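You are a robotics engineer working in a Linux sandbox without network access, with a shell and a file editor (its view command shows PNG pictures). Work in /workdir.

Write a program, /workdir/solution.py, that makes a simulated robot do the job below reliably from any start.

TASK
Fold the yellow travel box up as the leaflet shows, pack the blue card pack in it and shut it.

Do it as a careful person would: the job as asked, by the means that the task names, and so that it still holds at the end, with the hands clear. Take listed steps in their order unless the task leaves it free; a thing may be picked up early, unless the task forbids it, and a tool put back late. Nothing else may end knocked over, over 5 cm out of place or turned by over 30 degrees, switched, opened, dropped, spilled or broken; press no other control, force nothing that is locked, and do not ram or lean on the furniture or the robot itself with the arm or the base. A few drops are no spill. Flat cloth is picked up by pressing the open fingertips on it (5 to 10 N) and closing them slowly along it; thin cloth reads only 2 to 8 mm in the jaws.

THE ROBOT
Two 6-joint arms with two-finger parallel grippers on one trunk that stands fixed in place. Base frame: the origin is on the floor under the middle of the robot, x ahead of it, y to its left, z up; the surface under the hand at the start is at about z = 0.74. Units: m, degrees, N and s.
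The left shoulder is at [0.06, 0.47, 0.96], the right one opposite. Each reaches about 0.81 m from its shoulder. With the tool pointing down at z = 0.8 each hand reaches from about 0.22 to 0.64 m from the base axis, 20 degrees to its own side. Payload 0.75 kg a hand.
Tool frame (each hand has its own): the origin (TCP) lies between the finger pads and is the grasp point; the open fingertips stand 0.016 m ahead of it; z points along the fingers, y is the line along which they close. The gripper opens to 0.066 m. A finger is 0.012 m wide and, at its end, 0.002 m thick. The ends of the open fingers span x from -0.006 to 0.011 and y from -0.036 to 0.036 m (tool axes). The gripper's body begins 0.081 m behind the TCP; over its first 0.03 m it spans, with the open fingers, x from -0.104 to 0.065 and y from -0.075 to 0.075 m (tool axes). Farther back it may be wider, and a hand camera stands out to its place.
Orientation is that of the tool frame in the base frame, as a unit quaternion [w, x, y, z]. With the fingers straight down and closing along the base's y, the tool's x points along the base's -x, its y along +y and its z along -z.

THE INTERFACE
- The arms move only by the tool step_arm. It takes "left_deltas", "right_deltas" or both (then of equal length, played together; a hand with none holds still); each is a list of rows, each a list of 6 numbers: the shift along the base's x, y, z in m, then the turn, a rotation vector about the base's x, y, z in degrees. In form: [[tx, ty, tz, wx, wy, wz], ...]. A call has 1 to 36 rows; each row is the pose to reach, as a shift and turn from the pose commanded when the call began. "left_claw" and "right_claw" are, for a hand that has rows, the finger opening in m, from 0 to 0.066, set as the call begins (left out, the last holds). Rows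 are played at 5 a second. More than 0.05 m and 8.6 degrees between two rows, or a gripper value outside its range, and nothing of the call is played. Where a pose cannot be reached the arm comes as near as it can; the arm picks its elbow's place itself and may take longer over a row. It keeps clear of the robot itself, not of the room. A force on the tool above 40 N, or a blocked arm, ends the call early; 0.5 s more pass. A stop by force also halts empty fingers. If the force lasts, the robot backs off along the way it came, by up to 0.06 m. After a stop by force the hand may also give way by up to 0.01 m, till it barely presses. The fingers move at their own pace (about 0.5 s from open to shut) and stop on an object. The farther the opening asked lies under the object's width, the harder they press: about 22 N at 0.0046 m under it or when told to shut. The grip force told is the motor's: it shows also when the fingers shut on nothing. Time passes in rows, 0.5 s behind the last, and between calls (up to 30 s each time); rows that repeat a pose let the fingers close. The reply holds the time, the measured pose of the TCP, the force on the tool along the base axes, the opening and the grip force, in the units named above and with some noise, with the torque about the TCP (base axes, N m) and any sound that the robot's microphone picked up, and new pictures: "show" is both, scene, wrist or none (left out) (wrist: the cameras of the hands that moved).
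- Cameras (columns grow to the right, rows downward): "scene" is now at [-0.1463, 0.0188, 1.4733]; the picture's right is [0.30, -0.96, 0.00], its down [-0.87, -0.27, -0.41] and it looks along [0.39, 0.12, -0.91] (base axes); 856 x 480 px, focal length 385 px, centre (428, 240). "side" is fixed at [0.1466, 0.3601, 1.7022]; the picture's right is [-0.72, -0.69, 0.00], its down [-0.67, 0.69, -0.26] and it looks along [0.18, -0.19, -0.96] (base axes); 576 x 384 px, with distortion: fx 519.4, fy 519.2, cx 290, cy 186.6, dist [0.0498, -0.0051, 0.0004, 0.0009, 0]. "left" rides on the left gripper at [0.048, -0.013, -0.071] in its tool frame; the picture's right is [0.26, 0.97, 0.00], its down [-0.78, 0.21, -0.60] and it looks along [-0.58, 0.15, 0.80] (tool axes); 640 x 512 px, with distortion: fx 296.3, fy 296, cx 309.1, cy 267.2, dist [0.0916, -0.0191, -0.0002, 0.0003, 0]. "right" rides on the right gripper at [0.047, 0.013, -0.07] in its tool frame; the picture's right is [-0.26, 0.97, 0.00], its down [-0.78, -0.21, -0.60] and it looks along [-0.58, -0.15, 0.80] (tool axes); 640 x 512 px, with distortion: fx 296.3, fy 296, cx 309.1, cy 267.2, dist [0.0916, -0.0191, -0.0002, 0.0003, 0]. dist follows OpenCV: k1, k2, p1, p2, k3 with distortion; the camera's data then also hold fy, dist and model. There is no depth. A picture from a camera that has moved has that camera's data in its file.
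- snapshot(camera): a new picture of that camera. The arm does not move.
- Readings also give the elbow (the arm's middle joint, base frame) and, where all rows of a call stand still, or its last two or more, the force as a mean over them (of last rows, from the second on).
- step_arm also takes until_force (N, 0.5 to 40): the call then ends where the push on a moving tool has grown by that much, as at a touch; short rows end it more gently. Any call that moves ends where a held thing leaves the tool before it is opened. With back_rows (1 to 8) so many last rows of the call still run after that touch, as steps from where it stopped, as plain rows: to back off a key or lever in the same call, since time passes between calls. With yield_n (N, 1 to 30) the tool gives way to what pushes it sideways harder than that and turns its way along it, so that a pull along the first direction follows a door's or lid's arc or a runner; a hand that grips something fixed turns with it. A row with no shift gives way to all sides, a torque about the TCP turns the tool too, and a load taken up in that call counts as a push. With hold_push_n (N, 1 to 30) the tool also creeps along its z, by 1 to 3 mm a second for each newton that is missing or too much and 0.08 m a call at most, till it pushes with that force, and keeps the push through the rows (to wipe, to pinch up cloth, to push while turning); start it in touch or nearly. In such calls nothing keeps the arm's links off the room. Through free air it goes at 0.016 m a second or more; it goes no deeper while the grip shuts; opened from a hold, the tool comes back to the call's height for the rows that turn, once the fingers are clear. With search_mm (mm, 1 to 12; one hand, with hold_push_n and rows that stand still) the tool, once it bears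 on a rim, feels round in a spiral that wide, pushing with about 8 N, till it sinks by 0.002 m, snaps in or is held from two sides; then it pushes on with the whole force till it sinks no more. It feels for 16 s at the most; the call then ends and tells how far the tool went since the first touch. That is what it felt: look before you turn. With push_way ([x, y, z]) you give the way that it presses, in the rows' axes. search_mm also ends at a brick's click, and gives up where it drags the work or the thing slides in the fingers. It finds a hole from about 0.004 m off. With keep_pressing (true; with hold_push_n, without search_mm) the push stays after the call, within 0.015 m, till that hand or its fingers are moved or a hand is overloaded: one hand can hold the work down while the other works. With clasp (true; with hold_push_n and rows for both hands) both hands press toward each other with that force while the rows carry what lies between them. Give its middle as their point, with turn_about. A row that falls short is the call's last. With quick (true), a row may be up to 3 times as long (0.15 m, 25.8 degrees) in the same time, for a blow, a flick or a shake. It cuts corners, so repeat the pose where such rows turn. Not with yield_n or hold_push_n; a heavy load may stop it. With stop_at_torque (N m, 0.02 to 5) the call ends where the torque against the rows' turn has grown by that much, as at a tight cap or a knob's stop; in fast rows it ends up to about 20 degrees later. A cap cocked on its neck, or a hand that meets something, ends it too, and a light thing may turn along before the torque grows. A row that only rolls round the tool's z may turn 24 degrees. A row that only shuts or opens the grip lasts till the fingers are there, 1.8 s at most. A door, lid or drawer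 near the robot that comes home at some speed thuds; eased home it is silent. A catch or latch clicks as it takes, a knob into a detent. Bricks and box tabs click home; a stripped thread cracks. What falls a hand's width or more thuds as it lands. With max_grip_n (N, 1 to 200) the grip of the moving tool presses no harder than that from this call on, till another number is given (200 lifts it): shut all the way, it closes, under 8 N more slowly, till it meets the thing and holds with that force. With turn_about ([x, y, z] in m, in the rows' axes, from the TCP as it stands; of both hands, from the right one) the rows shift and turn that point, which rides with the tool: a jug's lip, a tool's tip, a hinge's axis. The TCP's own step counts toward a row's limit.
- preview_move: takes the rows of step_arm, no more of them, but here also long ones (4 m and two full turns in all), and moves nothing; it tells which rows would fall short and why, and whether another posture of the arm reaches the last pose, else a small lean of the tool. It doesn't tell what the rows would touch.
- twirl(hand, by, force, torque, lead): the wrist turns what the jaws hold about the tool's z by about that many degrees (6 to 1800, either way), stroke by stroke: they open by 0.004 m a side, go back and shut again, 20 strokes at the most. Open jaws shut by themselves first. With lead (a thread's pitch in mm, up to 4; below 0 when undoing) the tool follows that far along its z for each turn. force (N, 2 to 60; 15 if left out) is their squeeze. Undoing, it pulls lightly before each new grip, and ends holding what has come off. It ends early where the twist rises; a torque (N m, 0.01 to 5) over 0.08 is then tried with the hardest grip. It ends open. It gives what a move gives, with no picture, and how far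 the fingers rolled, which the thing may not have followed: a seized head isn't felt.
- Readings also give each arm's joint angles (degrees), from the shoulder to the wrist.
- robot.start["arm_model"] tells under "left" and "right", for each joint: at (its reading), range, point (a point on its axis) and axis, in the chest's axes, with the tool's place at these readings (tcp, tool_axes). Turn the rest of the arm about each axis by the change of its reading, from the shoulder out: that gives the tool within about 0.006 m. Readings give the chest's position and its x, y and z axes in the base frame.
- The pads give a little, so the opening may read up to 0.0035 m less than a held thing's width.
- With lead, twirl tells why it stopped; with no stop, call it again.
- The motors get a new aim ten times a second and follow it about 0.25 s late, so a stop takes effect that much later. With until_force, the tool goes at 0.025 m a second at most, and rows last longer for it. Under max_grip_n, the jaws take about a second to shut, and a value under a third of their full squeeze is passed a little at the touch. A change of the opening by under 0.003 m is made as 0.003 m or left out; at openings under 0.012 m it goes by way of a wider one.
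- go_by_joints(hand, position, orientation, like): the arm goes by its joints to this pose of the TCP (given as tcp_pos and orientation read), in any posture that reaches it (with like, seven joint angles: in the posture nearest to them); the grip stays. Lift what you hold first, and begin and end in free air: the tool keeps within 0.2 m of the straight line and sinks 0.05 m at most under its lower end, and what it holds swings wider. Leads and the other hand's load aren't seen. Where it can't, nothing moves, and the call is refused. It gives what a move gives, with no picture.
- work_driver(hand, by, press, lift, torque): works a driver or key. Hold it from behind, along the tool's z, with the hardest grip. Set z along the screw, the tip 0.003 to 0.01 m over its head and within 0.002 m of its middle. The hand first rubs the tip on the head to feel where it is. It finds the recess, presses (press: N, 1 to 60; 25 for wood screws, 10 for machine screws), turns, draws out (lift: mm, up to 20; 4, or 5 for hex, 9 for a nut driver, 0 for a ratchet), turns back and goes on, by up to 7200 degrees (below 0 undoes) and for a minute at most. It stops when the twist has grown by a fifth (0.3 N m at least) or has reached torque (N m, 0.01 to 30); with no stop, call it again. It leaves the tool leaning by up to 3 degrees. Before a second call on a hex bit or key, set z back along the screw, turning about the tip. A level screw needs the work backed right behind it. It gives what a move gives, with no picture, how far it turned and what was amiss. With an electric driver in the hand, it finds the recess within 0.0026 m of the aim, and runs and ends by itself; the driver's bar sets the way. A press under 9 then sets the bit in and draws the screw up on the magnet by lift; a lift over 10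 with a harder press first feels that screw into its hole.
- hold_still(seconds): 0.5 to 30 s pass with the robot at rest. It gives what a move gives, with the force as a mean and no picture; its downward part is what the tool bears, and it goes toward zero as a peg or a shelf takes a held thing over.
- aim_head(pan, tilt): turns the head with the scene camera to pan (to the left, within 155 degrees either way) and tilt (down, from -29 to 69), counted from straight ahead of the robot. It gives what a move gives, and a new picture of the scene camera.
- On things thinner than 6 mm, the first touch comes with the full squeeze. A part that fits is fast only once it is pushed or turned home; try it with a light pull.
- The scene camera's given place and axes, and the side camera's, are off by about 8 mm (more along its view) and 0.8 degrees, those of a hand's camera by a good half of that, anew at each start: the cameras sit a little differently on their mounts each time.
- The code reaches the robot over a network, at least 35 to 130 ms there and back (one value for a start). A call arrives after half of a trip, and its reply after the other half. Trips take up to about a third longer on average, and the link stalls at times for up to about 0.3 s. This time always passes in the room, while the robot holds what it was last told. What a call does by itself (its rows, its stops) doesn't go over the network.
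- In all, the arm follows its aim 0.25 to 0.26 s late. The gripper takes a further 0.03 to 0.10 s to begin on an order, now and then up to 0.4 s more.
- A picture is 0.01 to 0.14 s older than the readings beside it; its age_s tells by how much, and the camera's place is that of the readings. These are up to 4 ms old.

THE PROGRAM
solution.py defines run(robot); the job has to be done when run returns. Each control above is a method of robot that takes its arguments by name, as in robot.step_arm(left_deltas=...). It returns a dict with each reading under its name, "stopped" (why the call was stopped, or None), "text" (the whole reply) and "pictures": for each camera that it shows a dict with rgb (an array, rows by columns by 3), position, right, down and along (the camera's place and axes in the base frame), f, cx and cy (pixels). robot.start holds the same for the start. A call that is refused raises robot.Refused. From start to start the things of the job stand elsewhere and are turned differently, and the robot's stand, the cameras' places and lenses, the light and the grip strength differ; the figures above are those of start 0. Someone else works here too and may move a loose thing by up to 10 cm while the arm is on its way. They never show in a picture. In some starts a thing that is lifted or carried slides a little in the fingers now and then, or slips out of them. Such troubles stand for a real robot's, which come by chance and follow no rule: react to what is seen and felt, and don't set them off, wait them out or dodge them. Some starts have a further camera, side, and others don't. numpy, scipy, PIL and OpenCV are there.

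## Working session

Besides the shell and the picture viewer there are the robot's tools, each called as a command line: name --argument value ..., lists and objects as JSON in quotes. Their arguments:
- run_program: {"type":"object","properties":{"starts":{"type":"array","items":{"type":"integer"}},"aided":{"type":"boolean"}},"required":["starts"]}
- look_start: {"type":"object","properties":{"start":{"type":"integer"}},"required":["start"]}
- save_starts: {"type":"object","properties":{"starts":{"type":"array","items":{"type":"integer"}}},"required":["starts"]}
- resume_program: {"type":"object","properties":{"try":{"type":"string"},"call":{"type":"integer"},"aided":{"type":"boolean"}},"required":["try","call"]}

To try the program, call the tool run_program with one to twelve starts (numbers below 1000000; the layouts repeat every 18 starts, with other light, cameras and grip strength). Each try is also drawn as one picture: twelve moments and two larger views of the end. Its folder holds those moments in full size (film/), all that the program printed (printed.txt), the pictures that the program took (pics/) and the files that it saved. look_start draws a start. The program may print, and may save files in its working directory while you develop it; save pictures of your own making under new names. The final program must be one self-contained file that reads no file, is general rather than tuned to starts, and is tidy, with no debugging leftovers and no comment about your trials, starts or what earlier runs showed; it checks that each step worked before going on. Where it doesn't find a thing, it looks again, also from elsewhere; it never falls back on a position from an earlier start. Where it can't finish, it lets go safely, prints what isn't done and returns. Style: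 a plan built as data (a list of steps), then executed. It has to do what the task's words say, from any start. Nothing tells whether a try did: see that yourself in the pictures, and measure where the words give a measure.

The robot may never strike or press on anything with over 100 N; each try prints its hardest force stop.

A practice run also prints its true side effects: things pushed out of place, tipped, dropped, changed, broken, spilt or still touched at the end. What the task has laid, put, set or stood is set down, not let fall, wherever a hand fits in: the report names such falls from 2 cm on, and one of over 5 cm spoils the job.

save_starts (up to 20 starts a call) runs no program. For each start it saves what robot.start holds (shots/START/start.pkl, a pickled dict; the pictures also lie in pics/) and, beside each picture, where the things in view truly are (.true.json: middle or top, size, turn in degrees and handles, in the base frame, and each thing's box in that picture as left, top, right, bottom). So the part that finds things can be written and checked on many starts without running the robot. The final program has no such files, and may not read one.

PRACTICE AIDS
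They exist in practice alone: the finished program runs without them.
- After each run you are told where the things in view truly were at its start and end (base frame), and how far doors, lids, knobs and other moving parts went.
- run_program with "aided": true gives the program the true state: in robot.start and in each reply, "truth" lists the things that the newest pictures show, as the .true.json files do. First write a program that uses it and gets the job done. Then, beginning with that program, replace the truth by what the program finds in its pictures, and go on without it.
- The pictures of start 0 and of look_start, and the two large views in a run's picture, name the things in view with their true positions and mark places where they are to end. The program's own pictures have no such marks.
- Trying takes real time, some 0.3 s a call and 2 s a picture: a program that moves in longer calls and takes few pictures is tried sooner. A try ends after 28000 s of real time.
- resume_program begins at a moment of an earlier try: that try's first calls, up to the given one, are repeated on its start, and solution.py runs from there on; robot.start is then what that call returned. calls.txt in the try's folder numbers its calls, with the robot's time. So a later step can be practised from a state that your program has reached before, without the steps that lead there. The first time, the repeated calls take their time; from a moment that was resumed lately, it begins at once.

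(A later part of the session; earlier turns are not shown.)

```bash
cd /workdir; cat src/30_vision.py src/35_things.py src/38_room.py
```

```text
# ---------------------------------------------------------------- seeing

class View:
    """One picture with its lens, and the readings of the arms when it was taken."""

    def __init__(self, camera, picture, joints, widths):
        self.camera, self.joints, self.widths = camera, joints, widths
        self.rgb = picture["rgb"]
        self.focal = np.array([picture["f"], picture.get("fy", picture["f"])])
        self.centre = np.array([picture["cx"], picture["cy"]])
        self.dist = np.array(picture.get("dist", np.zeros(5)), float)
        axes = np.array([picture["right"], picture["down"], picture["along"]]).T
        self.stated = Pose(picture["position"], turn(rotvec(axes)))
        smooth = cv2.GaussianBlur(self.rgb.astype(np.float32), (0, 0), 0.7)
        red, green, blue = np.moveaxis(smooth, -1, 0)
        self.bright = smooth.max(-1)
        self.light = np.log(red + green + 20)
        self.yellow = (green - blue) / (green + blue + 10)
        self.blue = (blue - red) / (blue + red + 10)

    def project(self, pose, points):
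        local = pose.inverse()(points)
        flat = local[..., :2] / np.maximum(local[..., 2:], 1e-3)
        square = np.minimum((flat ** 2).sum(-1, keepdims=True), 3)
        return flat * (1 + self.dist[0] * square + self.dist[1] * square ** 2) * self.focal + self.centre

    def rays(self, pose, pixels):
        bent = (np.asarray(pixels) - self.centre) / self.focal
        flat = bent
        for _ in range(5):
            square = np.minimum((flat ** 2).sum(-1, keepdims=True), 3)
            flat = bent / (1 + self.dist[0] * square + self.dist[1] * square ** 2)
        return unit(np.concatenate([flat, np.ones_like(flat[..., :1])], -1) @ pose.R.T)

    def inside(self, pixels, margin=3):
        return ((pixels > margin) & (pixels < np.array(self.rgb.shape[1::-1]) - 1 - margin)).all(-1)

    def across(self, pose, points, tangents):
        """Where lines show: pixels, the picture's normals, and the pixels that they move per metre."""
        pixels = self.project(pose, points)
        slopes = np.stack([self.project(pose, points + 1e-5 * axis) - pixels for axis in (X, Y, Z)], -1) / 1e-5
        along = np.einsum("nij,nj->ni", slopes, tangents)
        normals = unit(along[:, ::-1] * [1, -1] + 1e-9)
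        return pixels, normals, np.einsum("ni,nij->nj", normals, slopes)


def sample(image, pixels):
    return map_coordinates(image, [pixels[..., 1], pixels[..., 0]], order=1, mode="nearest")


def find_steps(profiles, reach, usable=True):
    """The strongest fall in each profile (half-pixel samples, centred): its offset in pixels and its size."""
    falls = (profiles[:, :-6] - profiles[:, 6:]) * usable
    offsets = (np.arange(falls.shape[1]) - (falls.shape[1] - 1) / 2) / 2
    best = (falls * (np.abs(offsets) <= reach[:, None]) / (1 + (offsets / reach[:, None]) ** 2 / 2)).argmax(1)
    rows = np.arange(len(best))
    window = profiles[rows[:, None], best[:, None] + np.arange(7)]
    share = np.clip((window - window[:, -1:]) / (window[:, :1] - window[:, -1:] + 1e-9), 0, 1)
    return offsets[best] + (share.sum(1) - 3.5) / 2, falls[rows, best]


def blocked(hulls, origin, rays):
    """Which rays meet one of the convex bodies, each given by its planes."""
    hit = np.zeros(rays.shape[:-1], bool)
    for planes in hulls:
        room, speed = -(planes[:, :3] @ origin + planes[:, 3]), rays @ planes[:, :3].T
        length = room / np.where(np.abs(speed) < 1e-9, 1e-9, speed)
        enter = np.where(speed < 0, length, 0).max(-1)
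        hit |= (enter < np.where(speed >= 0, length, np.inf).min(-1)) & (enter > 0)
    return hit


def hull(corners, margin):
    return ConvexHull(corners).equations - [0, 0, 0, margin]


class Belief:
    """What is known of the box and of the robot's own errors, kept as an extended Kalman filter."""
    OFFSETS = {"left": slice(0, 6), "right": slice(6, 12)}
    MOUNT = {"left": slice(12, 18), "right": slice(18, 24), "scene": slice(24, 30)}
    BOX = slice(30, 36)
    ANGLES = slice(36, 36 + len(CREASES))
    SLOP = slice(ANGLES.stop, ANGLES.stop + 6)

    def __init__(self, kinematics):
        self.kinematics = kinematics
        self.x = np.zeros(self.SLOP.stop)
        self.x[self.BOX][2] = TABLE_Z + CARD / 2
        spread = np.zeros_like(self.x)
        for hand in HANDS:
            spread[self.OFFSETS[hand]] = np.array([1, 1, 1, 2.5, 2.5, 2.5]) * DEG
            spread[self.MOUNT[hand]] = [5 * MM] * 3 + [0.4 * DEG] * 3
        spread[self.MOUNT["scene"]] = [8 * MM, 8 * MM, 12 * MM] + [0.8 * DEG] * 3
        spread[self.BOX] = [0, 0, 1 * MM, 0, 0, 0]
        self.P = np.diag(spread ** 2 + 1e-12)

    def frame(self):
        x = self.x[self.BOX]
        return Pose(x[:3], turn([x[3], x[4], 0]) @ turn(x[5] * Z))

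    def angles(self):
        return dict(zip(CREASES, self.x[self.ANGLES]))

    def poses(self):
        return fold(self.frame(), self.angles())

    def angle(self, name):
        """A crease's angle and its uncertainty, in degrees."""
        k = self.ANGLES.start + CREASES.index(name)
        return self.x[k] / DEG, np.sqrt(self.P[k, k]) / DEG

    def forget(self, k, value, spread):
        self.x[k] = value
        self.P[k, :] = self.P[:, k] = 0
        self.P[k, k] = spread ** 2 + 1e-12

    def expect(self, name, degrees, spread):
        self.forget(self.ANGLES.start + CREASES.index(name), degrees * DEG, spread * DEG)

    def place(self, x, y, yaw, spread, turned):
        for k, value, doubt in ((0, x, spread), (1, y, spread), (5, yaw, turned)):
            self.forget(self.BOX.start + k, value, doubt)

    def doubt(self, spread, turned):
        """The box may have slid and turned by so much."""
        for k, doubt in ((0, spread), (1, spread), (5, turned)):
            self.P[self.BOX.start + k, self.BOX.start + k] += doubt ** 2

    def tool(self, hand, joints):
        return self.kinematics[hand].pose(joints + self.x[self.OFFSETS[hand]])

    def camera(self, view):
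        """The camera's true pose, and the screw (spin, shift at the origin) by which each state moves it."""
        screws, pose = np.zeros((len(self.x), 6)), view.stated
        if view.camera in HANDS:
            arm, joints = self.kinematics[view.camera], view.joints[view.camera]
            tool, axes, points = arm.forward(joints + self.x[self.OFFSETS[view.camera]])
            pose = tool @ arm.pose(joints).inverse() @ pose
            screws[self.OFFSETS[view.camera]] = np.hstack([axes, np.cross(points, axes)])
        for part in (self.MOUNT[view.camera], self.SLOP):
            pose = pose @ Pose(self.x[part][:3], turn(self.x[part][3:]))
            screws[part] = np.block([[np.zeros((3, 3)), pose.R.T], [pose.R.T, np.cross(pose.p, pose.R.T)]])
        return pose, screws

    def robot_hulls(self, view):
        hulls = []
        for hand in HANDS:
            joints = view.joints[hand] + self.x[self.OFFSETS[hand]]
            tool, _, points = self.kinematics[hand].forward(joints)
            parts = gripper_parts(view.widths[hand])
            if hand == view.camera:
                hulls += [hull(tool(part), 1 * MM) for part in parts[:4]]
                continue
            hulls += [hull(tool(part), 5 * MM) for part in parts]
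            cube = block((-40, 40), (-40, 40), (-40, 40))
            hulls += [hull(np.vstack([cube + points[a], cube + points[b]]), 0) for a, b in ((1, 2), (2, 4))]
        if view.camera == "scene":
            hulls.append(hull(block((-300, 175), (-620, 620), (815, 835)), 3 * MM))
        return hulls

    def search(self, view, pixels, normals, J, P, scale):
        """Pixels along each normal, as far out as the edge may lie."""
        spread = np.sqrt(np.maximum(((J @ P) * J).sum(1), 0))
        reach = np.clip(scale * spread + 2, 2, 40)
        span = np.ceil(reach.max()) + 2
        return pixels[:, None] + normals[:, None] * np.arange(-span, span + 0.1, 0.5)[:, None], reach

    def box_edges(self, view, P, scale):
        """How far the box's edges show from where they are expected, and how that hangs on the state."""
        camera, screws = self.camera(view)
        poses = self.poses()
        R = np.array([poses[name].R for name in NAMES])[BLANK.panel]
        origins = np.array([poses[name].p for name in NAMES])[BLANK.panel]
        points = np.einsum("nij,nj->ni", R, BLANK.point) + origins
        outward, up = np.einsum("nij,nj->ni", R, BLANK.normal), R[:, :, 2]
        sight = unit(camera.p - points)
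        facing, edge_on = (sight * up).sum(1), (sight * outward).sum(1)
        points = points + up * (-np.sign(facing * edge_on) * CARD / 2 * ~BLANK.hinged)[:, None]
        pixels, normals, pull = view.across(camera, points, np.cross(up, outward))
        flip = np.sign((pull * outward).sum(1))[:, None]
        normals, pull = normals * flip, pull * flip
        keep = np.flatnonzero(view.inside(pixels, 6) & (camera.inverse()(points)[:, 2] > 0.03))
        rays = view.rays(camera, pixels[keep, None] + normals[keep, None] * np.array([-4, -2.5, 2.5, 4])[:, None])
        label, reach = BLANK.cast(poses, camera.p, rays)
        own = BLANK.panel[keep, None]
        far = np.linalg.norm(points[keep] - camera.p, axis=1)
        clear = (label[:, :2] == own).all(1) & (label[:, 2] == label[:, 3]) & (label[:, 2] != own[:, 0])
        clear &= ~blocked(self.robot_hulls(view), camera.p, rays[:, [0, 3]]).any(1)
        bare = label[:, 2] < 0
        behind = np.array([poses[name].R[:, 2] for name in NAMES])[label[:, 2]]
        creased = BLANK.hinged[keep] & (np.abs((behind * up[keep]).sum(1)) < 0.85)
        clear &= bare | creased | (~BLANK.hinged[keep] & (reach[:, 2] > far + 6 * MM))
        keep, bare = keep[clear], bare[clear]
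        if not len(keep):
            return np.zeros((0, len(self.x))), np.zeros(0), np.zeros(0), np.zeros(0, bool), pixels[keep]
        points, pixels, normals, pull = points[keep], pixels[keep], normals[keep], pull[keep]

        J = -np.hstack([np.cross(points, pull), pull]) @ screws.T
        J[:, self.BOX] = np.hstack([pull, np.cross(points - poses["floor"].p, pull)])
        for k, name in enumerate(CREASES):
            moved = np.isin(BLANK.panel[keep], [j for j, other in enumerate(NAMES) if name in carried_by(other)])
            axis, pivot = poses[name].R @ PANELS[name].axis, poses[name](PANELS[name].pivot)
            J[:, self.ANGLES.start + k] = moved * (np.cross(axis, points - pivot) * pull).sum(1)

        line, reach = self.search(view, pixels, normals, J, P, scale)
        yellow, light, bright = (sample(image, line) for image in (view.yellow, view.light, view.bright))
        seen = view.inside(line, 1)
        card = seen[:, :-6] & seen[:, 6:] & (yellow[:, :-6] > 0.3)
        miss, fall = find_steps(yellow, reach, card & (bright[:, 6:] > 25))
        found = fall > 0.13
        if not bare.all():
            both = card & (yellow[:, 6:] > 0.3)
            darker, down = find_steps(light, reach, both)
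            lighter, rise = find_steps(-light, reach, both)
            miss = np.where(bare, miss, np.where(down > rise, darker, lighter))
            found = np.where(bare, found, np.maximum(down, rise) > 0.07)
        noise = np.where(bare, 1.0, 2.0)
        return J, miss, noise, found, pixels + normals * miss[:, None]

    def finger_edges(self, view, P, scale):
        """The same for the outline of the camera's own open fingers."""
        camera, screws = self.camera(view)
        tool = self.tool(view.camera, view.joints[view.camera])
        width, lines = view.widths[view.camera], []
        for sign in (1, -1):
            ends = [[finger_corner(back, side, face, sign, width) for back in (1 * MM, 36 * MM)]
                    for side, face in ((-1, 0), (1, 1))]
            ends.append([finger_corner(0, side, 0, sign, width) for side in (-1, 1)])
            middle = finger_corner(20 * MM, 1, 0, sign, width)
            for (a, b), count in zip(ends, (18, 18, 8)):
                lines += [(a + share * (b - a), b - a, middle) for share in np.linspace(0.1, 0.9, count)]
        points, tangents, middles = np.moveaxis(np.array(lines), 1, 0)
        points = tool(points)
        pixels, normals, pull = view.across(camera, points, unit(tangents) @ tool.R.T)
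        flip = np.sign(((pixels - view.project(camera, tool(middles))) * normals).sum(1))[:, None]
        normals, pull = normals * flip, pull * flip
        J = np.zeros((len(points), len(self.x)))
        mount = self.MOUNT[view.camera]
        J[:, mount] = -np.hstack([np.cross(points, pull), pull]) @ screws[mount].T
        line, reach = self.search(view, pixels, normals, J, P, scale)
        bright = sample(view.bright, line)
        miss, rise = find_steps(-bright, reach, bright[:, :-6] < 90)
        return J, miss, np.full(len(miss), 0.7), rise > 22, pixels + normals * miss[:, None]

    def fit(self, view, edges):
        """Takes in one picture. Tells for each edge point in view whether it shows where it is now expected."""
        slop = [0.6 * MM] * 3 + [0.15 * DEG] * 3 if view.camera in HANDS else [0.1 * MM] * 3 + [0.01 * DEG] * 3
        for k, spread in zip(range(self.SLOP.start, self.SLOP.stop), slop):
            self.forget(k, 0, spread)
        start, prior = self.x.copy(), self.P
        P = prior
        for narrow in (1, 0.6, 0.35, 0.2, 0.1, 0.03, 0, 0):
            J, miss, noise, found, pixels = edges(view, narrow ** 2 * prior + P * (narrow < 1), 2.5)
            target = miss + J @ (self.x - start)
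            width = noise + narrow * np.sqrt(np.maximum(((J @ prior) * J).sum(1), 0))
            left = miss
            for _ in range(6):
                weight = found / (1 + (left / width) ** 2) ** 2 / (8 * noise ** 2)
                P = np.linalg.solve(np.eye(len(start)) + prior @ J.T @ (J * weight[:, None]), prior)
                step = P @ J.T @ (weight * target)
                left = target - J @ step
                width = np.maximum(noise, 0.8 * width)
            self.x = start + step
        self.P = (P + P.T) / 2
        agree = found & (np.abs(left) < 1.5 * noise)
        view.matched = pixels[agree]
        return agree


def table_map(view, pose, height, cell):
    """The picture's pixel for each cell of a level grid, and the grid."""
    xs, ys = np.meshgrid(np.arange(-0.1, 1.0, cell), np.arange(-0.7, 0.8, cell), indexing="ij")
    grid = np.stack([xs, ys, np.full_like(xs, height)], -1)
    pixels = view.project(pose, grid)
    return pixels, grid, view.inside(pixels) & (pose.inverse()(grid)[..., 2] > 0.05)


def find_blank(belief, view):
    """The flat blank's place and heading, and how well its shape fits there (up to 1)."""
    cell = 4 * MM
    pixels, grid, seen = table_map(view, belief.camera(view)[0], TABLE_Z, cell)
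    bright = sample(view.bright, pixels)
    lit = seen & (bright > 0.45 * np.percentile(bright[seen], 90))
    evidence = (lit * np.clip((sample(view.yellow, pixels) - 0.33) / 0.08, -1, 1)).astype(np.float32)
    near = np.stack(np.meshgrid(*[np.arange(-72, 73) * cell] * 2, indexing="ij"), -1)
    best = (-np.inf,)
    for yaw in np.arange(-180, 180, 3) * DEG:
        shape = (BLANK.label(near @ turn(yaw * Z)[:2, :2]) >= 0).astype(np.float32)
        rim = cv2.dilate(shape, np.ones((9, 9))) - shape
        score = cv2.filter2D(evidence, -1, shape - rim, borderType=cv2.BORDER_CONSTANT) / (shape + rim).sum()
        at = np.unravel_index(score.argmax(), score.shape)
        best = max(best, (score[at], *grid[at][:2], yaw))
    return best


PACK = block((-37, 37), (-27, 27), (0, 24))


def blue_patches(view):
    """The pixels of the largest blue patches, by ever stricter measures of blue."""
    for least in (0.03, 0.16, 0.3):
        blue = cv2.morphologyEx(np.uint8((view.blue > least) & (view.bright > 25)), cv2.MORPH_OPEN, np.ones((3, 3)))
        _, labels, stats, _ = cv2.connectedComponentsWithStats(blue)
        for k in 1 + np.argsort(-stats[1:, cv2.CC_STAT_AREA])[:8]:
            if np.percentile(view.blue[labels == k], 90) > 0.2:
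                yield np.argwhere(labels == k)[:, ::-1]


def find_pack(belief, view):
    """The pose of the pack's underside on the table, and how well its shape fits there (up to 1)."""
    camera = belief.camera(view)[0]
    best = (0, None)
    for patch in blue_patches(view):
        middle = patch.mean(0)
        ray = view.rays(camera, middle)
        place = camera.p + ray * (TABLE_Z + 0.02 - camera.p[2]) / min(ray[2], -0.1)
        size = 0.07 * view.focal[0] / np.linalg.norm(place - camera.p)
        if not 0.15 < len(patch) / size ** 2 < 2 or not 0.1 < place[0] < 0.8 or abs(place[1]) > 0.6:
            continue
        zoom = 60 / size
        pixels = middle + np.stack(np.meshgrid(*[np.arange(-80, 80) / zoom] * 2), -1)
        tone = sample(view.blue, pixels)
        evidence = np.clip((tone - np.median(tone) - 0.2) / 0.1, -1, 1)
        _, labels = cv2.connectedComponents(np.uint8(evidence > 0))
        cells = np.argwhere(labels == 1 + np.bincount(labels.ravel(), minlength=2)[1:].argmax())
        if len(cells) < 500:
            continue
        cv2.fillConvexPoly(evidence, cv2.convexHull(np.int32(cells[:, ::-1])), 1)
        evidence *= view.inside(pixels) & ~blocked(belief.robot_hulls(view), camera.p, view.rays(camera, pixels))
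        outside = np.maximum(evidence, 0).sum()

        def misfit(x):
            corners = view.project(camera, Pose([*x[:2], TABLE_Z], turn(x[2] * 20 * Z))(PACK))
            outline = cv2.convexHull(np.int32(16 * (corners - pixels[0, 0]) * zoom))
            shape = cv2.fillConvexPoly(np.zeros((160, 160), np.uint8), outline, 255, cv2.LINE_AA, 4)
            return -(shape * evidence).sum() / 255 / max(outside, 0.7 * shape.sum() / 255)

        for yaw in np.arange(-60, 91, 30) * DEG:
            first = np.array([*place[:2], yaw / 20])
            fit = minimize(misfit, first, method="Nelder-Mead", options={
                "initial_simplex": first + np.vstack([np.zeros(3), 6 * MM * np.eye(3)]), "xatol": 1e-4})
            if -fit.fun > best[0]:
                best = (-fit.fun, Pose([*fit.x[:2], TABLE_Z], turn(np.arctan(np.tan(fit.x[2] * 20)) * Z)))
    return best


def find_leaflet(belief, view):
    """Points along the foot of the white leaflet that stands beyond the blank."""
    pixels, grid, seen = table_map(view, belief.camera(view)[0], TABLE_Z, 4 * MM)
    blue, bright, yellow = (sample(image, pixels) for image in (view.blue, view.bright, view.yellow))
    table = seen & (yellow < 0.3) & (np.linalg.norm(grid - belief.frame()([0.1, 0, 0]), axis=-1) < 0.2)
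    tone, light = np.median(blue[table]), np.median(bright[table])
    white = seen & (np.abs(blue - tone - 0.25) < 0.14) & (bright > 0.85 * light)
    white &= grid[..., 0] > belief.frame().p[0] + 0.15
    count, labels = cv2.connectedComponents(cv2.morphologyEx(np.uint8(white), cv2.MORPH_OPEN, np.ones((2, 2))))
    white &= (np.bincount(labels.ravel()) > 150)[labels] & (labels > 0)
    columns = np.flatnonzero(white.any(0))
    return grid[white.argmax(0)[columns], columns]


# ---------------------------------------------------------------- keeping clear
# Bodies are clouds of points on their surfaces.

SPACING = 9 * MM
AMPLE = 25 * MM


def surface(corners, spacing=SPACING):
    """Points all over a convex body."""
    points = []
    for a, b, c in corners[ConvexHull(corners).simplices]:
        count = int(np.linalg.norm([b - a, c - a, c - b], axis=1).max() / (0.7 * spacing)) + 1
        i, j = np.triu_indices(count + 1)
        points.append(a + (np.outer(j - i, b - a) + np.outer(i, c - a)) / count)
    points = np.vstack(points)
    return np.vstack([corners, points[np.unique(np.round(points / spacing), axis=0, return_index=True)[1]]])


@lru_cache
def gripper_cloud(width, tips=True):
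    cloud = np.vstack([surface(part) for part in gripper_parts(width)])
    return cloud if tips else cloud[cloud[:, 2] < -25 * MM]


def arm_cloud(kinematics, q, width, tips=True):
    """The hand and the forearm."""
    tool, axes, points = kinematics.forward(q)
    along = unit(points[4] - points[3])
    ring = np.array([turn(k * 30 * DEG * along) @ axes[4] for k in range(12)]) * 36 * MM
    forearm = points[4] + np.arange(-0.25, 0.04, 0.014)[:, None, None] * along + ring
    return np.vstack([tool(gripper_cloud(round(width, 2), tips)), forearm.reshape(-1, 3)])


PANEL_CLOUDS = {name: surface(np.vstack([np.c_[panel.outline, np.full(len(panel.outline), height)]
                                         for height in (-CARD / 2, CARD / 2)]), 5 * MM) for name, panel in PANELS.items()}
CLOSED_FINGERS = np.vstack([surface(part, 3 * MM) for part in gripper_parts(0)[0:4:2]])
ROBOT_PLATE = surface(block((130, 182), (-450, 450), (802, 840)))


def box_cloud(frame, angles, but=()):
    """Those parts of the box that stand off the table."""
    cloud = np.vstack([pose(PANEL_CLOUDS[name]) for name, pose in fold(frame, angles).items() if name not in but])
    return cloud[cloud[:, 2] > frame.p[2] + 8 * MM]


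class Room:
    """Things to keep clear of, the table included."""

    def __init__(self, *clouds):
        self.tree = cKDTree(np.vstack(clouds))

    def clearance(self, cloud):
        return min(self.tree.query(cloud, distance_upper_bound=AMPLE)[0].min(), AMPLE,
                   cloud[:, 2].min() - TABLE_Z + 5 * MM)
```

```bash
cd /workdir; cat src/40_motion.py; cat dev/harness.py; cat dev/f5.py dev/f6.py dev/f7.py dev/p.sh
```

```text
# ---------------------------------------------------------------- moving

POINT_DOWN = np.diag([-1.0, 1, -1])


class Arm:
    """Keeps one arm's commanded joints, and leads them by their friction and sag."""
    FRICTION = np.array([0.3, 0.18, 0.25, 0.17, 0.15, 0.3]) * DEG
    FRICTION_PER_NM = np.array([0, 0.08, 0.06, 0, 0, 0]) * DEG
    SAG_PER_NM = np.array([0, 0.176, 0.155, 0.75, 0.5, 0]) * DEG
    GIVE_PER_NM = np.array([0.72, 0.22, 0.26, 1.1, 1.1, 0]) * DEG

    def __init__(self, start, hand):
        self.hand, self.kinematics = hand, Kinematics(start, hand)
        self.read(start)
        self.anchor()

    def read(self, reply):
        w, *xyz = reply[self.hand + "_orientation"]
        pose = Pose(reply[self.hand + "_tcp_pos"], Rotation.from_quat([*xyz, w]).as_matrix())
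        rough = np.array(reply[self.hand + "_joint angles"])[Kinematics.JOINTS] * DEG
        self.joints = self.kinematics.solve(pose, rough)[0]
        self.width = reply[self.hand + "_grip_width"]
        self.force = np.array(reply[self.hand + "_contact_force"])

    def anchor(self):
        """Takes the measured pose as the commanded one."""
        self.aim, self.command = self.joints, self.kinematics.pose(self.joints)
        self.lead, self.strain, self.push = np.zeros(6), np.zeros(6), np.zeros(3)

    def halted(self):
        """The robot has stopped the arm and holds it where it is."""
        self.command = self.kinematics.pose(self.joints - self.SAG_PER_NM * self.kinematics.gravity(self.joints))

    def commands(self, path):
        """The poses to command so that the joints pass through the given angles, pushing with the given forces."""
        poses = []
        for q, push in path:
            tool, axes, points = self.kinematics.forward(q)
            torque, weight = np.cross(axes, tool(TIP_Z * Z) - points) @ push, self.kinematics.gravity(q)
            strain = self.GIVE_PER_NM * torque
            self.lead = np.clip(self.lead + (q + strain - self.aim - self.strain) / (0.15 * DEG), -1, 1)
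            self.aim, self.strain, self.push = q, strain, push
            friction = self.FRICTION + self.FRICTION_PER_NM * np.abs(weight - torque)
            poses.append(self.kinematics.pose(q + strain - self.SAG_PER_NM * weight + friction * self.lead))
        return poses


def row_marks(spans):
    """For legs that take so many seconds: each row's leg, and how far along it the row lies."""
    times = np.r_[0, np.cumsum(np.maximum(spans, 1e-3))]
    marks = np.interp(np.linspace(0, times[-1], int(np.ceil(5 * times[-1])) + 1)[1:], times, range(len(times)))
    legs = np.minimum(marks.astype(int), len(spans) - 1)
    return list(zip(legs, marks - legs))


class Rig:
    """The robot, moved in true places of the base frame."""

    def __init__(self, robot):
        self.robot, self.carrying = robot, False
        self.arms = {hand: Arm(robot.start, hand) for hand in HANDS}
        self.belief = Belief({hand: arm.kinematics for hand, arm in self.arms.items()})

    def take(self, reply):
        for arm in self.arms.values():
            arm.read(reply)
        self.reply = reply

    def tool(self, hand):
        """Where the hand is."""
        return self.belief.tool(hand, self.arms[hand].joints)

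    def aim(self, hand):
        """Where the hand was last sent."""
        return self.belief.tool(hand, self.arms[hand].aim)

    def view(self, camera, reply=None):
        reply = reply or self.robot.snapshot(camera=camera)
        return View(camera, reply["pictures"][camera], {hand: arm.joints for hand, arm in self.arms.items()},
                    {hand: arm.width for hand, arm in self.arms.items()})

    def jump(self, hand, pose):
        """Goes by the joints to a pose as read, after which the commanded pose is known exactly."""
        arm = self.arms[hand]
        *xyz, w = Rotation.from_matrix(pose.R).as_quat()
        self.take(self.robot.go_by_joints(hand=hand, position=pose.p.tolist(), orientation=[float(v) for v in (w, *xyz)]))
        arm.anchor()
        arm.command = pose

    def joints(self, hand):
        """The true angles that the joints were last sent to."""
        return self.arms[hand].aim + self.belief.x[Belief.OFFSETS[hand]]

    def move(self, paths, speed=0.1, spin=30, **options):
        """Takes each hand, in step, through its list of poses, each with the force to push there if any."""
        count = max(len(path) for path in paths.values())
        legs, pushes = {}, {}
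        for hand, path in paths.items():
            stops = [(self.aim(hand), self.arms[hand].push), *path, *[path[-1]] * (count - len(path))]
            legs[hand] = [stop[0] if isinstance(stop, tuple) else stop for stop in stops]
            pushes[hand] = np.array([stop[1] if isinstance(stop, tuple) else np.zeros(3) for stop in stops], float)
        spans = [[max(*(legs[hand][k].gap(legs[hand][k + 1]) / np.array([speed, spin * DEG])),
                      np.linalg.norm(pushes[hand][k + 1] - pushes[hand][k]) / 12) for k in range(count)]
                 for hand in paths]
        rows = {hand: [] for hand in paths}
        for hand, leg in legs.items():
            q = self.joints(hand)
            for k, share in row_marks(np.max(spans, 0)):
                q, miss = self.arms[hand].kinematics.solve(leg[k].toward(leg[k + 1], share), q)
                if miss > 4 * MM:
                    raise Failed(f"the {hand} hand cannot reach {leg[k + 1].p.round(3)}")
                rows[hand].append((q, pushes[hand][k] + share * (pushes[hand][k + 1] - pushes[hand][k])))
        self.follow(rows, **options)

    def swing(self, hand, route, **options):
        """Takes a free hand through closely spaced joint angles."""
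        poses = [self.arms[hand].kinematics.pose(q) for q in route]
        spans = [max(*(a.gap(b) / np.array([0.18, 36 * DEG])), np.abs(step).max() / (45 * DEG))
                 for a, b, step in zip(poses, poses[1:], np.diff(route, axis=0))]
        rows = [(route[k] + share * (route[k + 1] - route[k]), np.zeros(3)) for k, share in row_marks(spans)]
        self.follow({hand: rows}, **options)

    def follow(self, rows, grip=None, pause=0, **options):
        commands = {}
        for hand, path in rows.items():
            path = [(q - self.belief.x[Belief.OFFSETS[hand]], push) for q, push in path + path[-1:] * pause]
            commands[hand] = [self.arms[hand].command] + self.arms[hand].commands(path)
        steps = np.array([[a.gap(b) for a, b in zip(poses, poses[1:])] for poses in commands.values()])
        parts = (steps / [0.048, 8.3 * DEG]).max(axis=(0, 2)).astype(int) + 1
        commands = {hand: [a.toward(b, (k + 1) / count) for a, b, count in zip(poses, poses[1:], parts) for k in range(count)]
                    for hand, poses in commands.items()}
        options |= {hand + "_claw": float(width) for hand, width in (grip or {}).items()}
        done, total = 0, parts.sum()
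        while done < total:
            call = {name: value for name, value in options.items() if name != "show" or done + 36 >= total}
            for hand, poses in commands.items():
                arm, part = self.arms[hand], poses[done:done + 36]
                call[hand + "_deltas"] = [[*(pose.p - arm.command.p).tolist(),
                                           *(rotvec(pose.R @ arm.command.R.T) / DEG).tolist()] for pose in part]
                arm.command = part[-1]
            self.take(self.robot.step_arm(**call))
            trouble = self.reply["stopped"] or next((key for key in self.reply if "out of reach" in key), None)
            if trouble and "left the tool" in trouble and not self.carrying:
                for hand in commands:
                    self.arms[hand].halted()
                done += max(0, int(re.search(r"\d+", trouble).group()) - 2)
            elif trouble:
                for hand in commands:
                    self.arms[hand].anchor()
                raise Failed(f"a move was cut short: {trouble}")
            else:
                done += 36


def hand_at(point, R, finger=0, width=0):
    """The tool's pose that puts a fingertip (finger +1 or -1; 0: between both) at a point."""
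    return Pose(np.asarray(point) - R @ [TIP_X, finger * width / 2, TIP_Z], R)


def pointing(along, closing):
    """The tool's axes for fingers that point one way and close along another."""
    along = unit(along)
    across = unit(np.cross(closing, along))
    return np.array([across, np.cross(along, across), along]).T


def attitude(heading, lean=0, toward=0):
    """Fingers down, turned by `heading`; then the wrist leans by `lean` toward the bearing `toward` (degrees)."""
    return turn(lean * DEG * np.array([-np.sin(toward * DEG), np.cos(toward * DEG), 0])) @ turn(heading * DEG * Z) @ POINT_DOWN


def raised(pose, height):
    return Pose(pose.p + height * Z, pose.R)


def drawn_back(pose, length):
    return Pose(pose.p - length * pose.R[:, 2], pose.R)


def other(hand):
    return HANDS[1 - HANDS.index(hand)]
# ---- development harness
import pickle,os,time,glob
np.set_printoptions(precision=2,suppress=True,linewidth=170)
def overlay(belief,view,gamma=.75):
    im=(255*(view.rgb/255.)**gamma).astype(np.uint8).copy();cam=belief.camera(view)[0];poses=belief.poses()
    P=np.array([poses[NAMES[k]](p) for k,p in zip(BLANK.panel,BLANK.point)]);px=view.project(cam,P)
    ok=view.inside(px)&(cam.inverse()(P)[:,2]>.02);lab,reach=BLANK.cast(poses,cam.p,unit(P-cam.p));ok&=reach>np.linalg.norm(P-cam.p,axis=1)-.004
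    for q in px[ok]: im[int(q[1]+.5),int(q[0]+.5)]=(255,0,0)
    for q in getattr(view,'matched',[]):
        if view.inside(q): im[int(q[1]+.5),int(q[0]+.5)]=(0,0,255)
    return im
def sheet(ims,fn,cols=3):
    h=max(i.shape[0] for i in ims);w=max(i.shape[1] for i in ims);W=np.zeros((h*((len(ims)+cols-1)//cols),w*cols,3),np.uint8)
    for k,i in enumerate(ims): W[k//cols*h:k//cols*h+i.shape[0],k%cols*w:k%cols*w+i.shape[1]]=i
    cv2.imwrite(fn,W[...,::-1])
LOG=[]
class Count:
    """counts calls like calls.txt does"""
    def __init__(s,robot,n=0): s._r=robot;s.n=n;s.start=robot.start;s.truth={}
    def __getattr__(s,k):
        if k in('dry','g'): return None
        f=getattr(s._r,k)
        def call(**kw):
            s.n+=1;r=f(**kw)
            if 'left_tcp_pos' in r and getattr(s,'g',None):
                s.g.take(r);LOG.append((s.n,k,{h:(a.kinematics.solve(a.command,a.joints)[0],a.joints,a.force,np.array(r[h+'_moment']),a.aim) for h,a in s.g.arms.items()}));pickle.dump(LOG,open('log.pkl','wb'))
            for key,val in r.items():
                if key not in s.start and key not in('pictures','truth','stopped','text','taken') and 'mean' not in key and 'allow' not in key and 'sound' not in key: print('  KEY',s.n,key,val)
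            if r.get('pictures'): s.truth={t['name'].replace('yellow travel box ','').replace(' wall','').replace(' lid',''):t for t in r.get('truth',[])}
            for key,val in r.items():
                if 'sound' in key or 'hear' in key: print('  SOUND',s.n,key,val)
            return r
        return call
def ang(g,names=None):
    T=g.robot.truth;b=T.get('yellow travel box')
    short=lambda n:''.join(w[0] for w in n.split()) if ' ' in n else n
    return (f"box {b['centre']} {b['yaw']+90:.0f} t{b['tilt']} " if b else '')+' '.join(f"{short(n)}={t['now']:.0f}" for n,t in sorted(T.items()) if 'now' in t and (abs(t['now'])>=.5 if names is None else n in names))
def checkpoint(g,name,extra=None):
    r=g.robot;g.robot=None;rep=g.reply;g.reply=None
    pickle.dump((r.n,{h:{k:(v if not isinstance(v,Pose) else (v.p,v.R)) for k,v in a.__dict__.items() if k!='kinematics'} for h,a in g.arms.items()},g.belief.x,g.belief.P,getattr(g,'start0',None) or {k:v for k,v in r.start.items() if k!='pictures'},extra),open(f'ck_{name}.pkl','wb'));g.robot=r;g.reply=rep
    print('CHECKPOINT',name,'call',r.n)
def restore(robot,path):
    n,arms,x,P,st,extra=pickle.load(open(path,'rb'))
    c=Count(robot,n);c.start=st;g=Rig(c);c.g=g;g.start0=st;g.belief.x,g.belief.P=x,P
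    for h,d in arms.items():
        for k,v in d.items(): setattr(g.arms[h],k,Pose(*v) if isinstance(v,tuple) else v)
    g.reply=robot.start;g.extra=extra
    return g
SHOTS=[]
def shot(g,cam,tag='',crop=True):
    v=g.view(cam);im=(255*(v.rgb/255.)**.75).astype(np.uint8)
    if cam=='scene':
        c=v.project(v.stated,g.belief.frame()([0.03,0,.04])).astype(int);x0=np.clip(c[0]-100,0,im.shape[1]-200);y0=np.clip(c[1]-80,0,im.shape[0]-160)
        im=cv2.resize(im[y0:y0+160,x0:x0+200],(480,384),interpolation=cv2.INTER_CUBIC)
    else: im=cv2.resize(im[::-1,::-1],(480,384),interpolation=cv2.INTER_AREA)
    im=im.copy();cv2.putText(im,f'{len(SHOTS)} {cam} {tag}',(5,16),0,.55,(255,255,255),1);SHOTS.append(im);sheet(SHOTS,'sheet.png',4)
    print(f'[{len(SHOTS)-1}] {tag}:',ang(g));return v
def tip(g,h,finger=0):
    return (g.belief.frame().inverse()@g.tool(h))([TIP_X,finger*g.arms[h].width/2,TIP_Z])*1e3
def B(g,p,R,finger=0,width=0): return g.belief.frame()@hand_at(np.array(p)*MM,R,finger,width)
def calib(robot):
    g=Rig(Count(robot));g.robot.g=g;b=g.belief
    for h in HANDS: g.jump(h,Pose([.33,.3*SIDE[h],1.0],attitude(-30*SIDE[h])))
    g.take(g.robot.aim_head(pan=5,tilt=55));v=g.view('scene',g.reply)
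    sc,x,y,yaw=find_blank(b,v);b.place(x,y,yaw,20*MM,2*DEG);b.fit(v,b.box_edges)
    for h in HANDS:
        s=SIDE[h]
        for k,(p,R) in enumerate([((0,60*s,130),attitude(-20*s,10,120*s)),((-20,110*s,70),attitude(-90*s,30,100*s)),((30,120*s,60),attitude(0,35,90*s))]):
            g.move({h:[B(g,p,R)]},speed=.2,spin=40,show='wrist');v=g.view(h,g.reply)
            if k==0: b.fit(v,b.finger_edges)
            n=b.fit(v,b.box_edges)
        g.move({h:[B(g,(0,220*s,120),attitude(-40*s,30,90*s))]},speed=.2,spin=40)
    return g
def F(g,f): return g.belief.frame().R@np.array(f,float)
def low(g,p,R,width=0,fingers=(1,-1)):
    "pose with the lowest tip corner at box point p (mm)"
    c=np.array([finger_corner(0,s,0,f,width) for s in(-1,1) for f in fingers])@R.T;k=c[c[:,2]<c[:,2].min()+1e-4].mean(0)
    return g.belief.frame()@Pose(np.array(p)*MM-k,R)
def lowtip(g,h):
    T=g.belief.frame().inverse()@g.tool(h);c=T(np.array([finger_corner(0,s,0,f,g.arms[h].width) for s in(-1,1) for f in (1,-1)]));return c[c[:,2]<c[:,2].min()+1e-3].mean(0)*1e3
def look(g,h,tag=''):
    b=g.belief;b.doubt(2*MM,1*DEG);v=shot(g,h,tag);n=b.fit(v,b.box_edges);return n
def zoom(g,h,finger,tag=''):
    v=g.view(h,g.reply if g.reply.get('pictures',{}).get(h) else None);b=g.belief
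    c=v.project(b.camera(v)[0],g.tool(h)([TIP_X,finger*g.arms[h].width/2,TIP_Z])).astype(int);a=(255*(v.rgb/255.)**.6).astype(np.uint8)
    im=cv2.resize(cv2.getRectSubPix(a,(125,100),(float(c[0]),float(c[1])))[::-1,::-1],(300,240),interpolation=cv2.INTER_CUBIC).copy()
    cv2.putText(im,tag,(5,16),0,.55,(255,255,255),1);SHOTS.append(im);sheet(SHOTS,'sheet.png',5)
# ---- job harness
VIEWS=[]
def pack_state(g):
    enc=lambda v:('POSE',v.p,v.R) if isinstance(v,Pose) else v
    return dict(n=g.robot.n,arms={h:{k:enc(v) for k,v in a.__dict__.items() if k!='kinematics'} for h,a in g.arms.items()},x=g.belief.x.copy(),P=g.belief.P.copy(),
      own={k:enc(v) for k,v in g.__dict__.items() if k not in('robot','arms','belief','reply')},start={k:v for k,v in g.robot.start.items() if k not in('pictures','truth')})
def unpack_state(g,d):
    dec=lambda v:Pose(*v[1:]) if isinstance(v,tuple) and len(v)==3 and isinstance(v[0],str) and v[0]=='POSE' else v
    g.belief.x,g.belief.P=d['x'].copy(),d['P'].copy()
    for h,a in d['arms'].items():
        for k,v in a.items(): setattr(g.arms[h],k,dec(v))
    for k,v in d['own'].items(): setattr(g,k,dec(v))
class Dev(Folder):
    verbose=True;active='left'
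    def view(s,camera,reply=None):
        reply=reply or s.robot.snapshot(camera=camera);v=super().view(camera,reply)
        if getattr(s.robot,'dry',0)!=1:
            os.makedirs('views',exist_ok=True);pickle.dump(dict(camera=camera,picture=reply['pictures'][camera],state=pack_state(s),truth=s.robot.truth),open(f'views/{s.robot.n:03d}_{camera}.pkl','wb'))
        return v
    def ck(s,name):
        if getattr(s.robot,'dry',0)==1: return
        pickle.dump(pack_state(s),open(f'ck_{name}.pkl','wb'));print('CK',name,'call',s.robot.n)
    def choose(s,hand,*a,**k):
        r=super().choose(hand,*a,**k)
        if s.verbose:
            t=''
            if isinstance(r,Pose):
                z=-r.R[:,2];t='tip %s lean %.0f to %.0f cube %.0f'%((r([TIP_X,0,TIP_Z])*1e3).round(),np.arccos(min(1,z[2]))/DEG,np.arctan2(z[1],z[0])/DEG,np.arctan2(r.R[1,0],r.R[0,0])/DEG)
            if isinstance(r,tuple) and isinstance(r[0],np.ndarray):
                z=-r[0][:,2];t='lean %.0f to %.0f cube %.0f %s'%(np.arccos(min(1,z[2]))/DEG,np.arctan2(z[1],z[0])/DEG,np.arctan2(r[0][1,0],r[0][0,0])/DEG,r[1])
            elif isinstance(r,tuple) and isinstance(r[0],Pose):
                r0=r[0];z=-r0.R[:,2];t='tip %s lean %.0f to %.0f cube %.0f %s'%((r0([TIP_X,0,TIP_Z])*1e3).round(),np.arccos(min(1,z[2]))/DEG,np.arctan2(z[1],z[0])/DEG,np.arctan2(r0.R[1,0],r0.R[0,0])/DEG,'stays'*r[1])
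            elif isinstance(r,tuple) and isinstance(r[0],tuple): t=r[0]
            elif isinstance(r,tuple): t=[x for x in r if isinstance(x,(int,float))]
            print('  chose',hand,'clear %.0f cost %.1f ease %.0f'%(s.chosen[0]*1e3,s.chosen[1]*1e3,s.chosen[2]),t)
        return r
    def truths(s):
        "true angles into the belief"
        for n in CREASES:
            t=s.robot.truth.get(TRUE.get(n,n))
            if t: s.belief.expect(n,t['now'],1.5)
    def note(s,tag,cam=None):
        if getattr(s.robot,'dry',0)==1: return
        h=other(s.holder) if s.holder else s.active;v=s.view(cam or h);a=s.arms[h];f=s.belief.frame().R.T@a.force
        print(f'[{len(SHOTS)}] {tag}: tip',lowtip(s,h).round(1),'f',f.round(),'w %.0f'%(a.width*1e3),ang(s),'| bel %.0f %.0f %.0f seen %d %.2f'%(*s.belief.frame().p[:2]*1e3,s.belief.x[35]/DEG,*getattr(s,'seen',(0,0))))
        im=(255*(v.rgb/255.)**.7).astype(np.uint8)
        if v.camera=='scene':
            c=v.project(v.stated,s.belief.frame()([0.02,0,.06])).astype(int);x0=np.clip(c[0]-100,0,im.shape[1]-200);y0=np.clip(c[1]-80,0,im.shape[0]-160);im=cv2.resize(im[y0:y0+160,x0:x0+200],(400,320),interpolation=cv2.INTER_CUBIC)
        else: im=cv2.resize(im[::-1,::-1],(400,320),interpolation=cv2.INTER_AREA)
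        im=im.copy();cv2.putText(im,f'{len(SHOTS)} {tag}',(5,16),0,.55,(255,255,255),1);SHOTS.append(im);sheet(SHOTS,'sheet.png',4)
TRUE={'tuck':'tuck flap'}
def begin(robot,path=None):
    if getattr(robot,'dry',0)==1: return robot.rig
    if path is None:
        g=Dev(Count(robot));g.robot.g=g;g.reply=robot.start;return g
    d=pickle.load(open('/workdir/runs/'+path,'rb'));c=Count(robot,d['n']);c.start=d['start'];g=Dev(c);c.g=g;unpack_state(g,d);g.reply={};return g
def load_view(fn):
    d=pickle.load(open(fn,'rb'))
    class R: start=d['state']['start'];n=0;truth=d['truth'];dry=1
    g=Dev(R);unpack_state(g,d['state']);return g,g.view(d['camera'],{'pictures':{d['camera']:d['picture']}})
def tipzoom(fn,finger=1,half=30,scale=6):
    g,v=load_view(fn);h=v.camera;b=g.belief;cam=b.camera(v)[0];T=g.tool(h);w=g.arms[h].width
    c=v.project(cam,T([TIP_X,finger*w/2,TIP_Z]));a=(255*(v.rgb/255.)**.55).astype(np.uint8)
    im=cv2.resize(cv2.getRectSubPix(a,(2*half,2*half),(float(c[0]),float(c[1])))[::-1,::-1],None,fx=scale,fy=scale,interpolation=cv2.INTER_CUBIC).copy()
    cv2.putText(im,os.path.basename(fn)[:3],(5,16),0,.55,(255,255,255),1);return im


def true_angle(g,n):
    if getattr(g.robot,'dry',0)==1: return g.belief.angle(n)[0]
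    t=g.robot.truth.get(TRUE.get(n,n));return t['now'] if t else g.belief.angle(n)[0]
def until(g,n,least,f,tries=4):
    for k in range(tries):
        f()
        a=true_angle(g,n)
        if a>=least: return
        if getattr(g.robot,'dry',0)!=1: g.truths()
    raise Failed(n+' not up')
def run(robot):
    g=begin(robot,'029_start10/ck_back1.pkl');dry=getattr(robot,'dry',0)==1
    if dry:
        g.survey();g.belief.place(.335,.06,0,.001,.01);g.pack=Pose([*PACK_SPOT,TABLE_Z])
        for n,a in (('back',44),('lid',2),('left wing',21)): g.belief.expect(n,a,1)
    g.drag_box(WORK_SPOT)
    until(g,'front',15,lambda:g.scoop('left',FRONT,60,grid((-15,5,25),(40,20,0,-20,-40))));g.ck('front1')
    g.raise_flap('left',FRONT,157,grid((5,20,35),(0,-25,-45,-65)),15);g.ck('front')
    g.sweep_round('left',BACK_OVER);g.ck('back')
    for h in HANDS:
        for w in ('front','back'): g.sweep_round(h,ear(h,w));g.ck(h+'_'+w)
def run(robot):
    g=begin(robot,'035_start10/ck_left_down.pkl');h='left';side=1
    def stop(v,w,lean,width,*push):
        R=turn(-7*DEG*Y)@attitude(180,lean,90*side)
        return g.on_box(hand_at(np.array([-18,v*side,w])*MM,R,side,width*MM),(0,push[0]*side,push[1]))
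    for k in range(3):
        g.move({h:[stop(84,24,0,6,0,0)]},pause=2)
        g.move({h:[g.aim(h)]},grip={h:0},pause=8);g.note('shut %.0f'%g.reply['left_gripper_force'])
        for f in (16,28):
            g.move({h:[stop(84,16,0,6,0,-f)]},speed=.02,pause=2);g.note('push %d'%f)
        g.move({h:[stop(84,16,0,6,0,0)]},speed=.02)
        g.move({h:[g.aim(h)]},grip={h:.012},pause=3);g.note('open')
def run(robot):
    g=begin(robot);h='left'
    g.survey();g.calibrate_roughly();g.clear_pack();g.drag_box(NEAR_SPOT);g.calibrate()
    until(g,'left wing',7,lambda:g.scoop(h,WING,30,grid((135,155,175),(20,0,-25,-50))));g.ck('wing')
    for a in (95,105,115,125):
        print(a)
        try: g.plan_lift(h,BACK,np.linspace(4,a,6),grid((-45,-30,-15,0),(0,-20,-40,-60,-80)))
        except Failed as e: print(e)
#!/bin/bash
# compact print of a run: p.sh NNN [head lines]
cat /workdir/runs/$1_*/printed.txt | sed -E 's/box \[([^,]*), ([^,]*), [^]]*\]/box \1 \2/; s/; the commanded.*//' | cut -c1-${3:-190} | head -${2:-1000}
```

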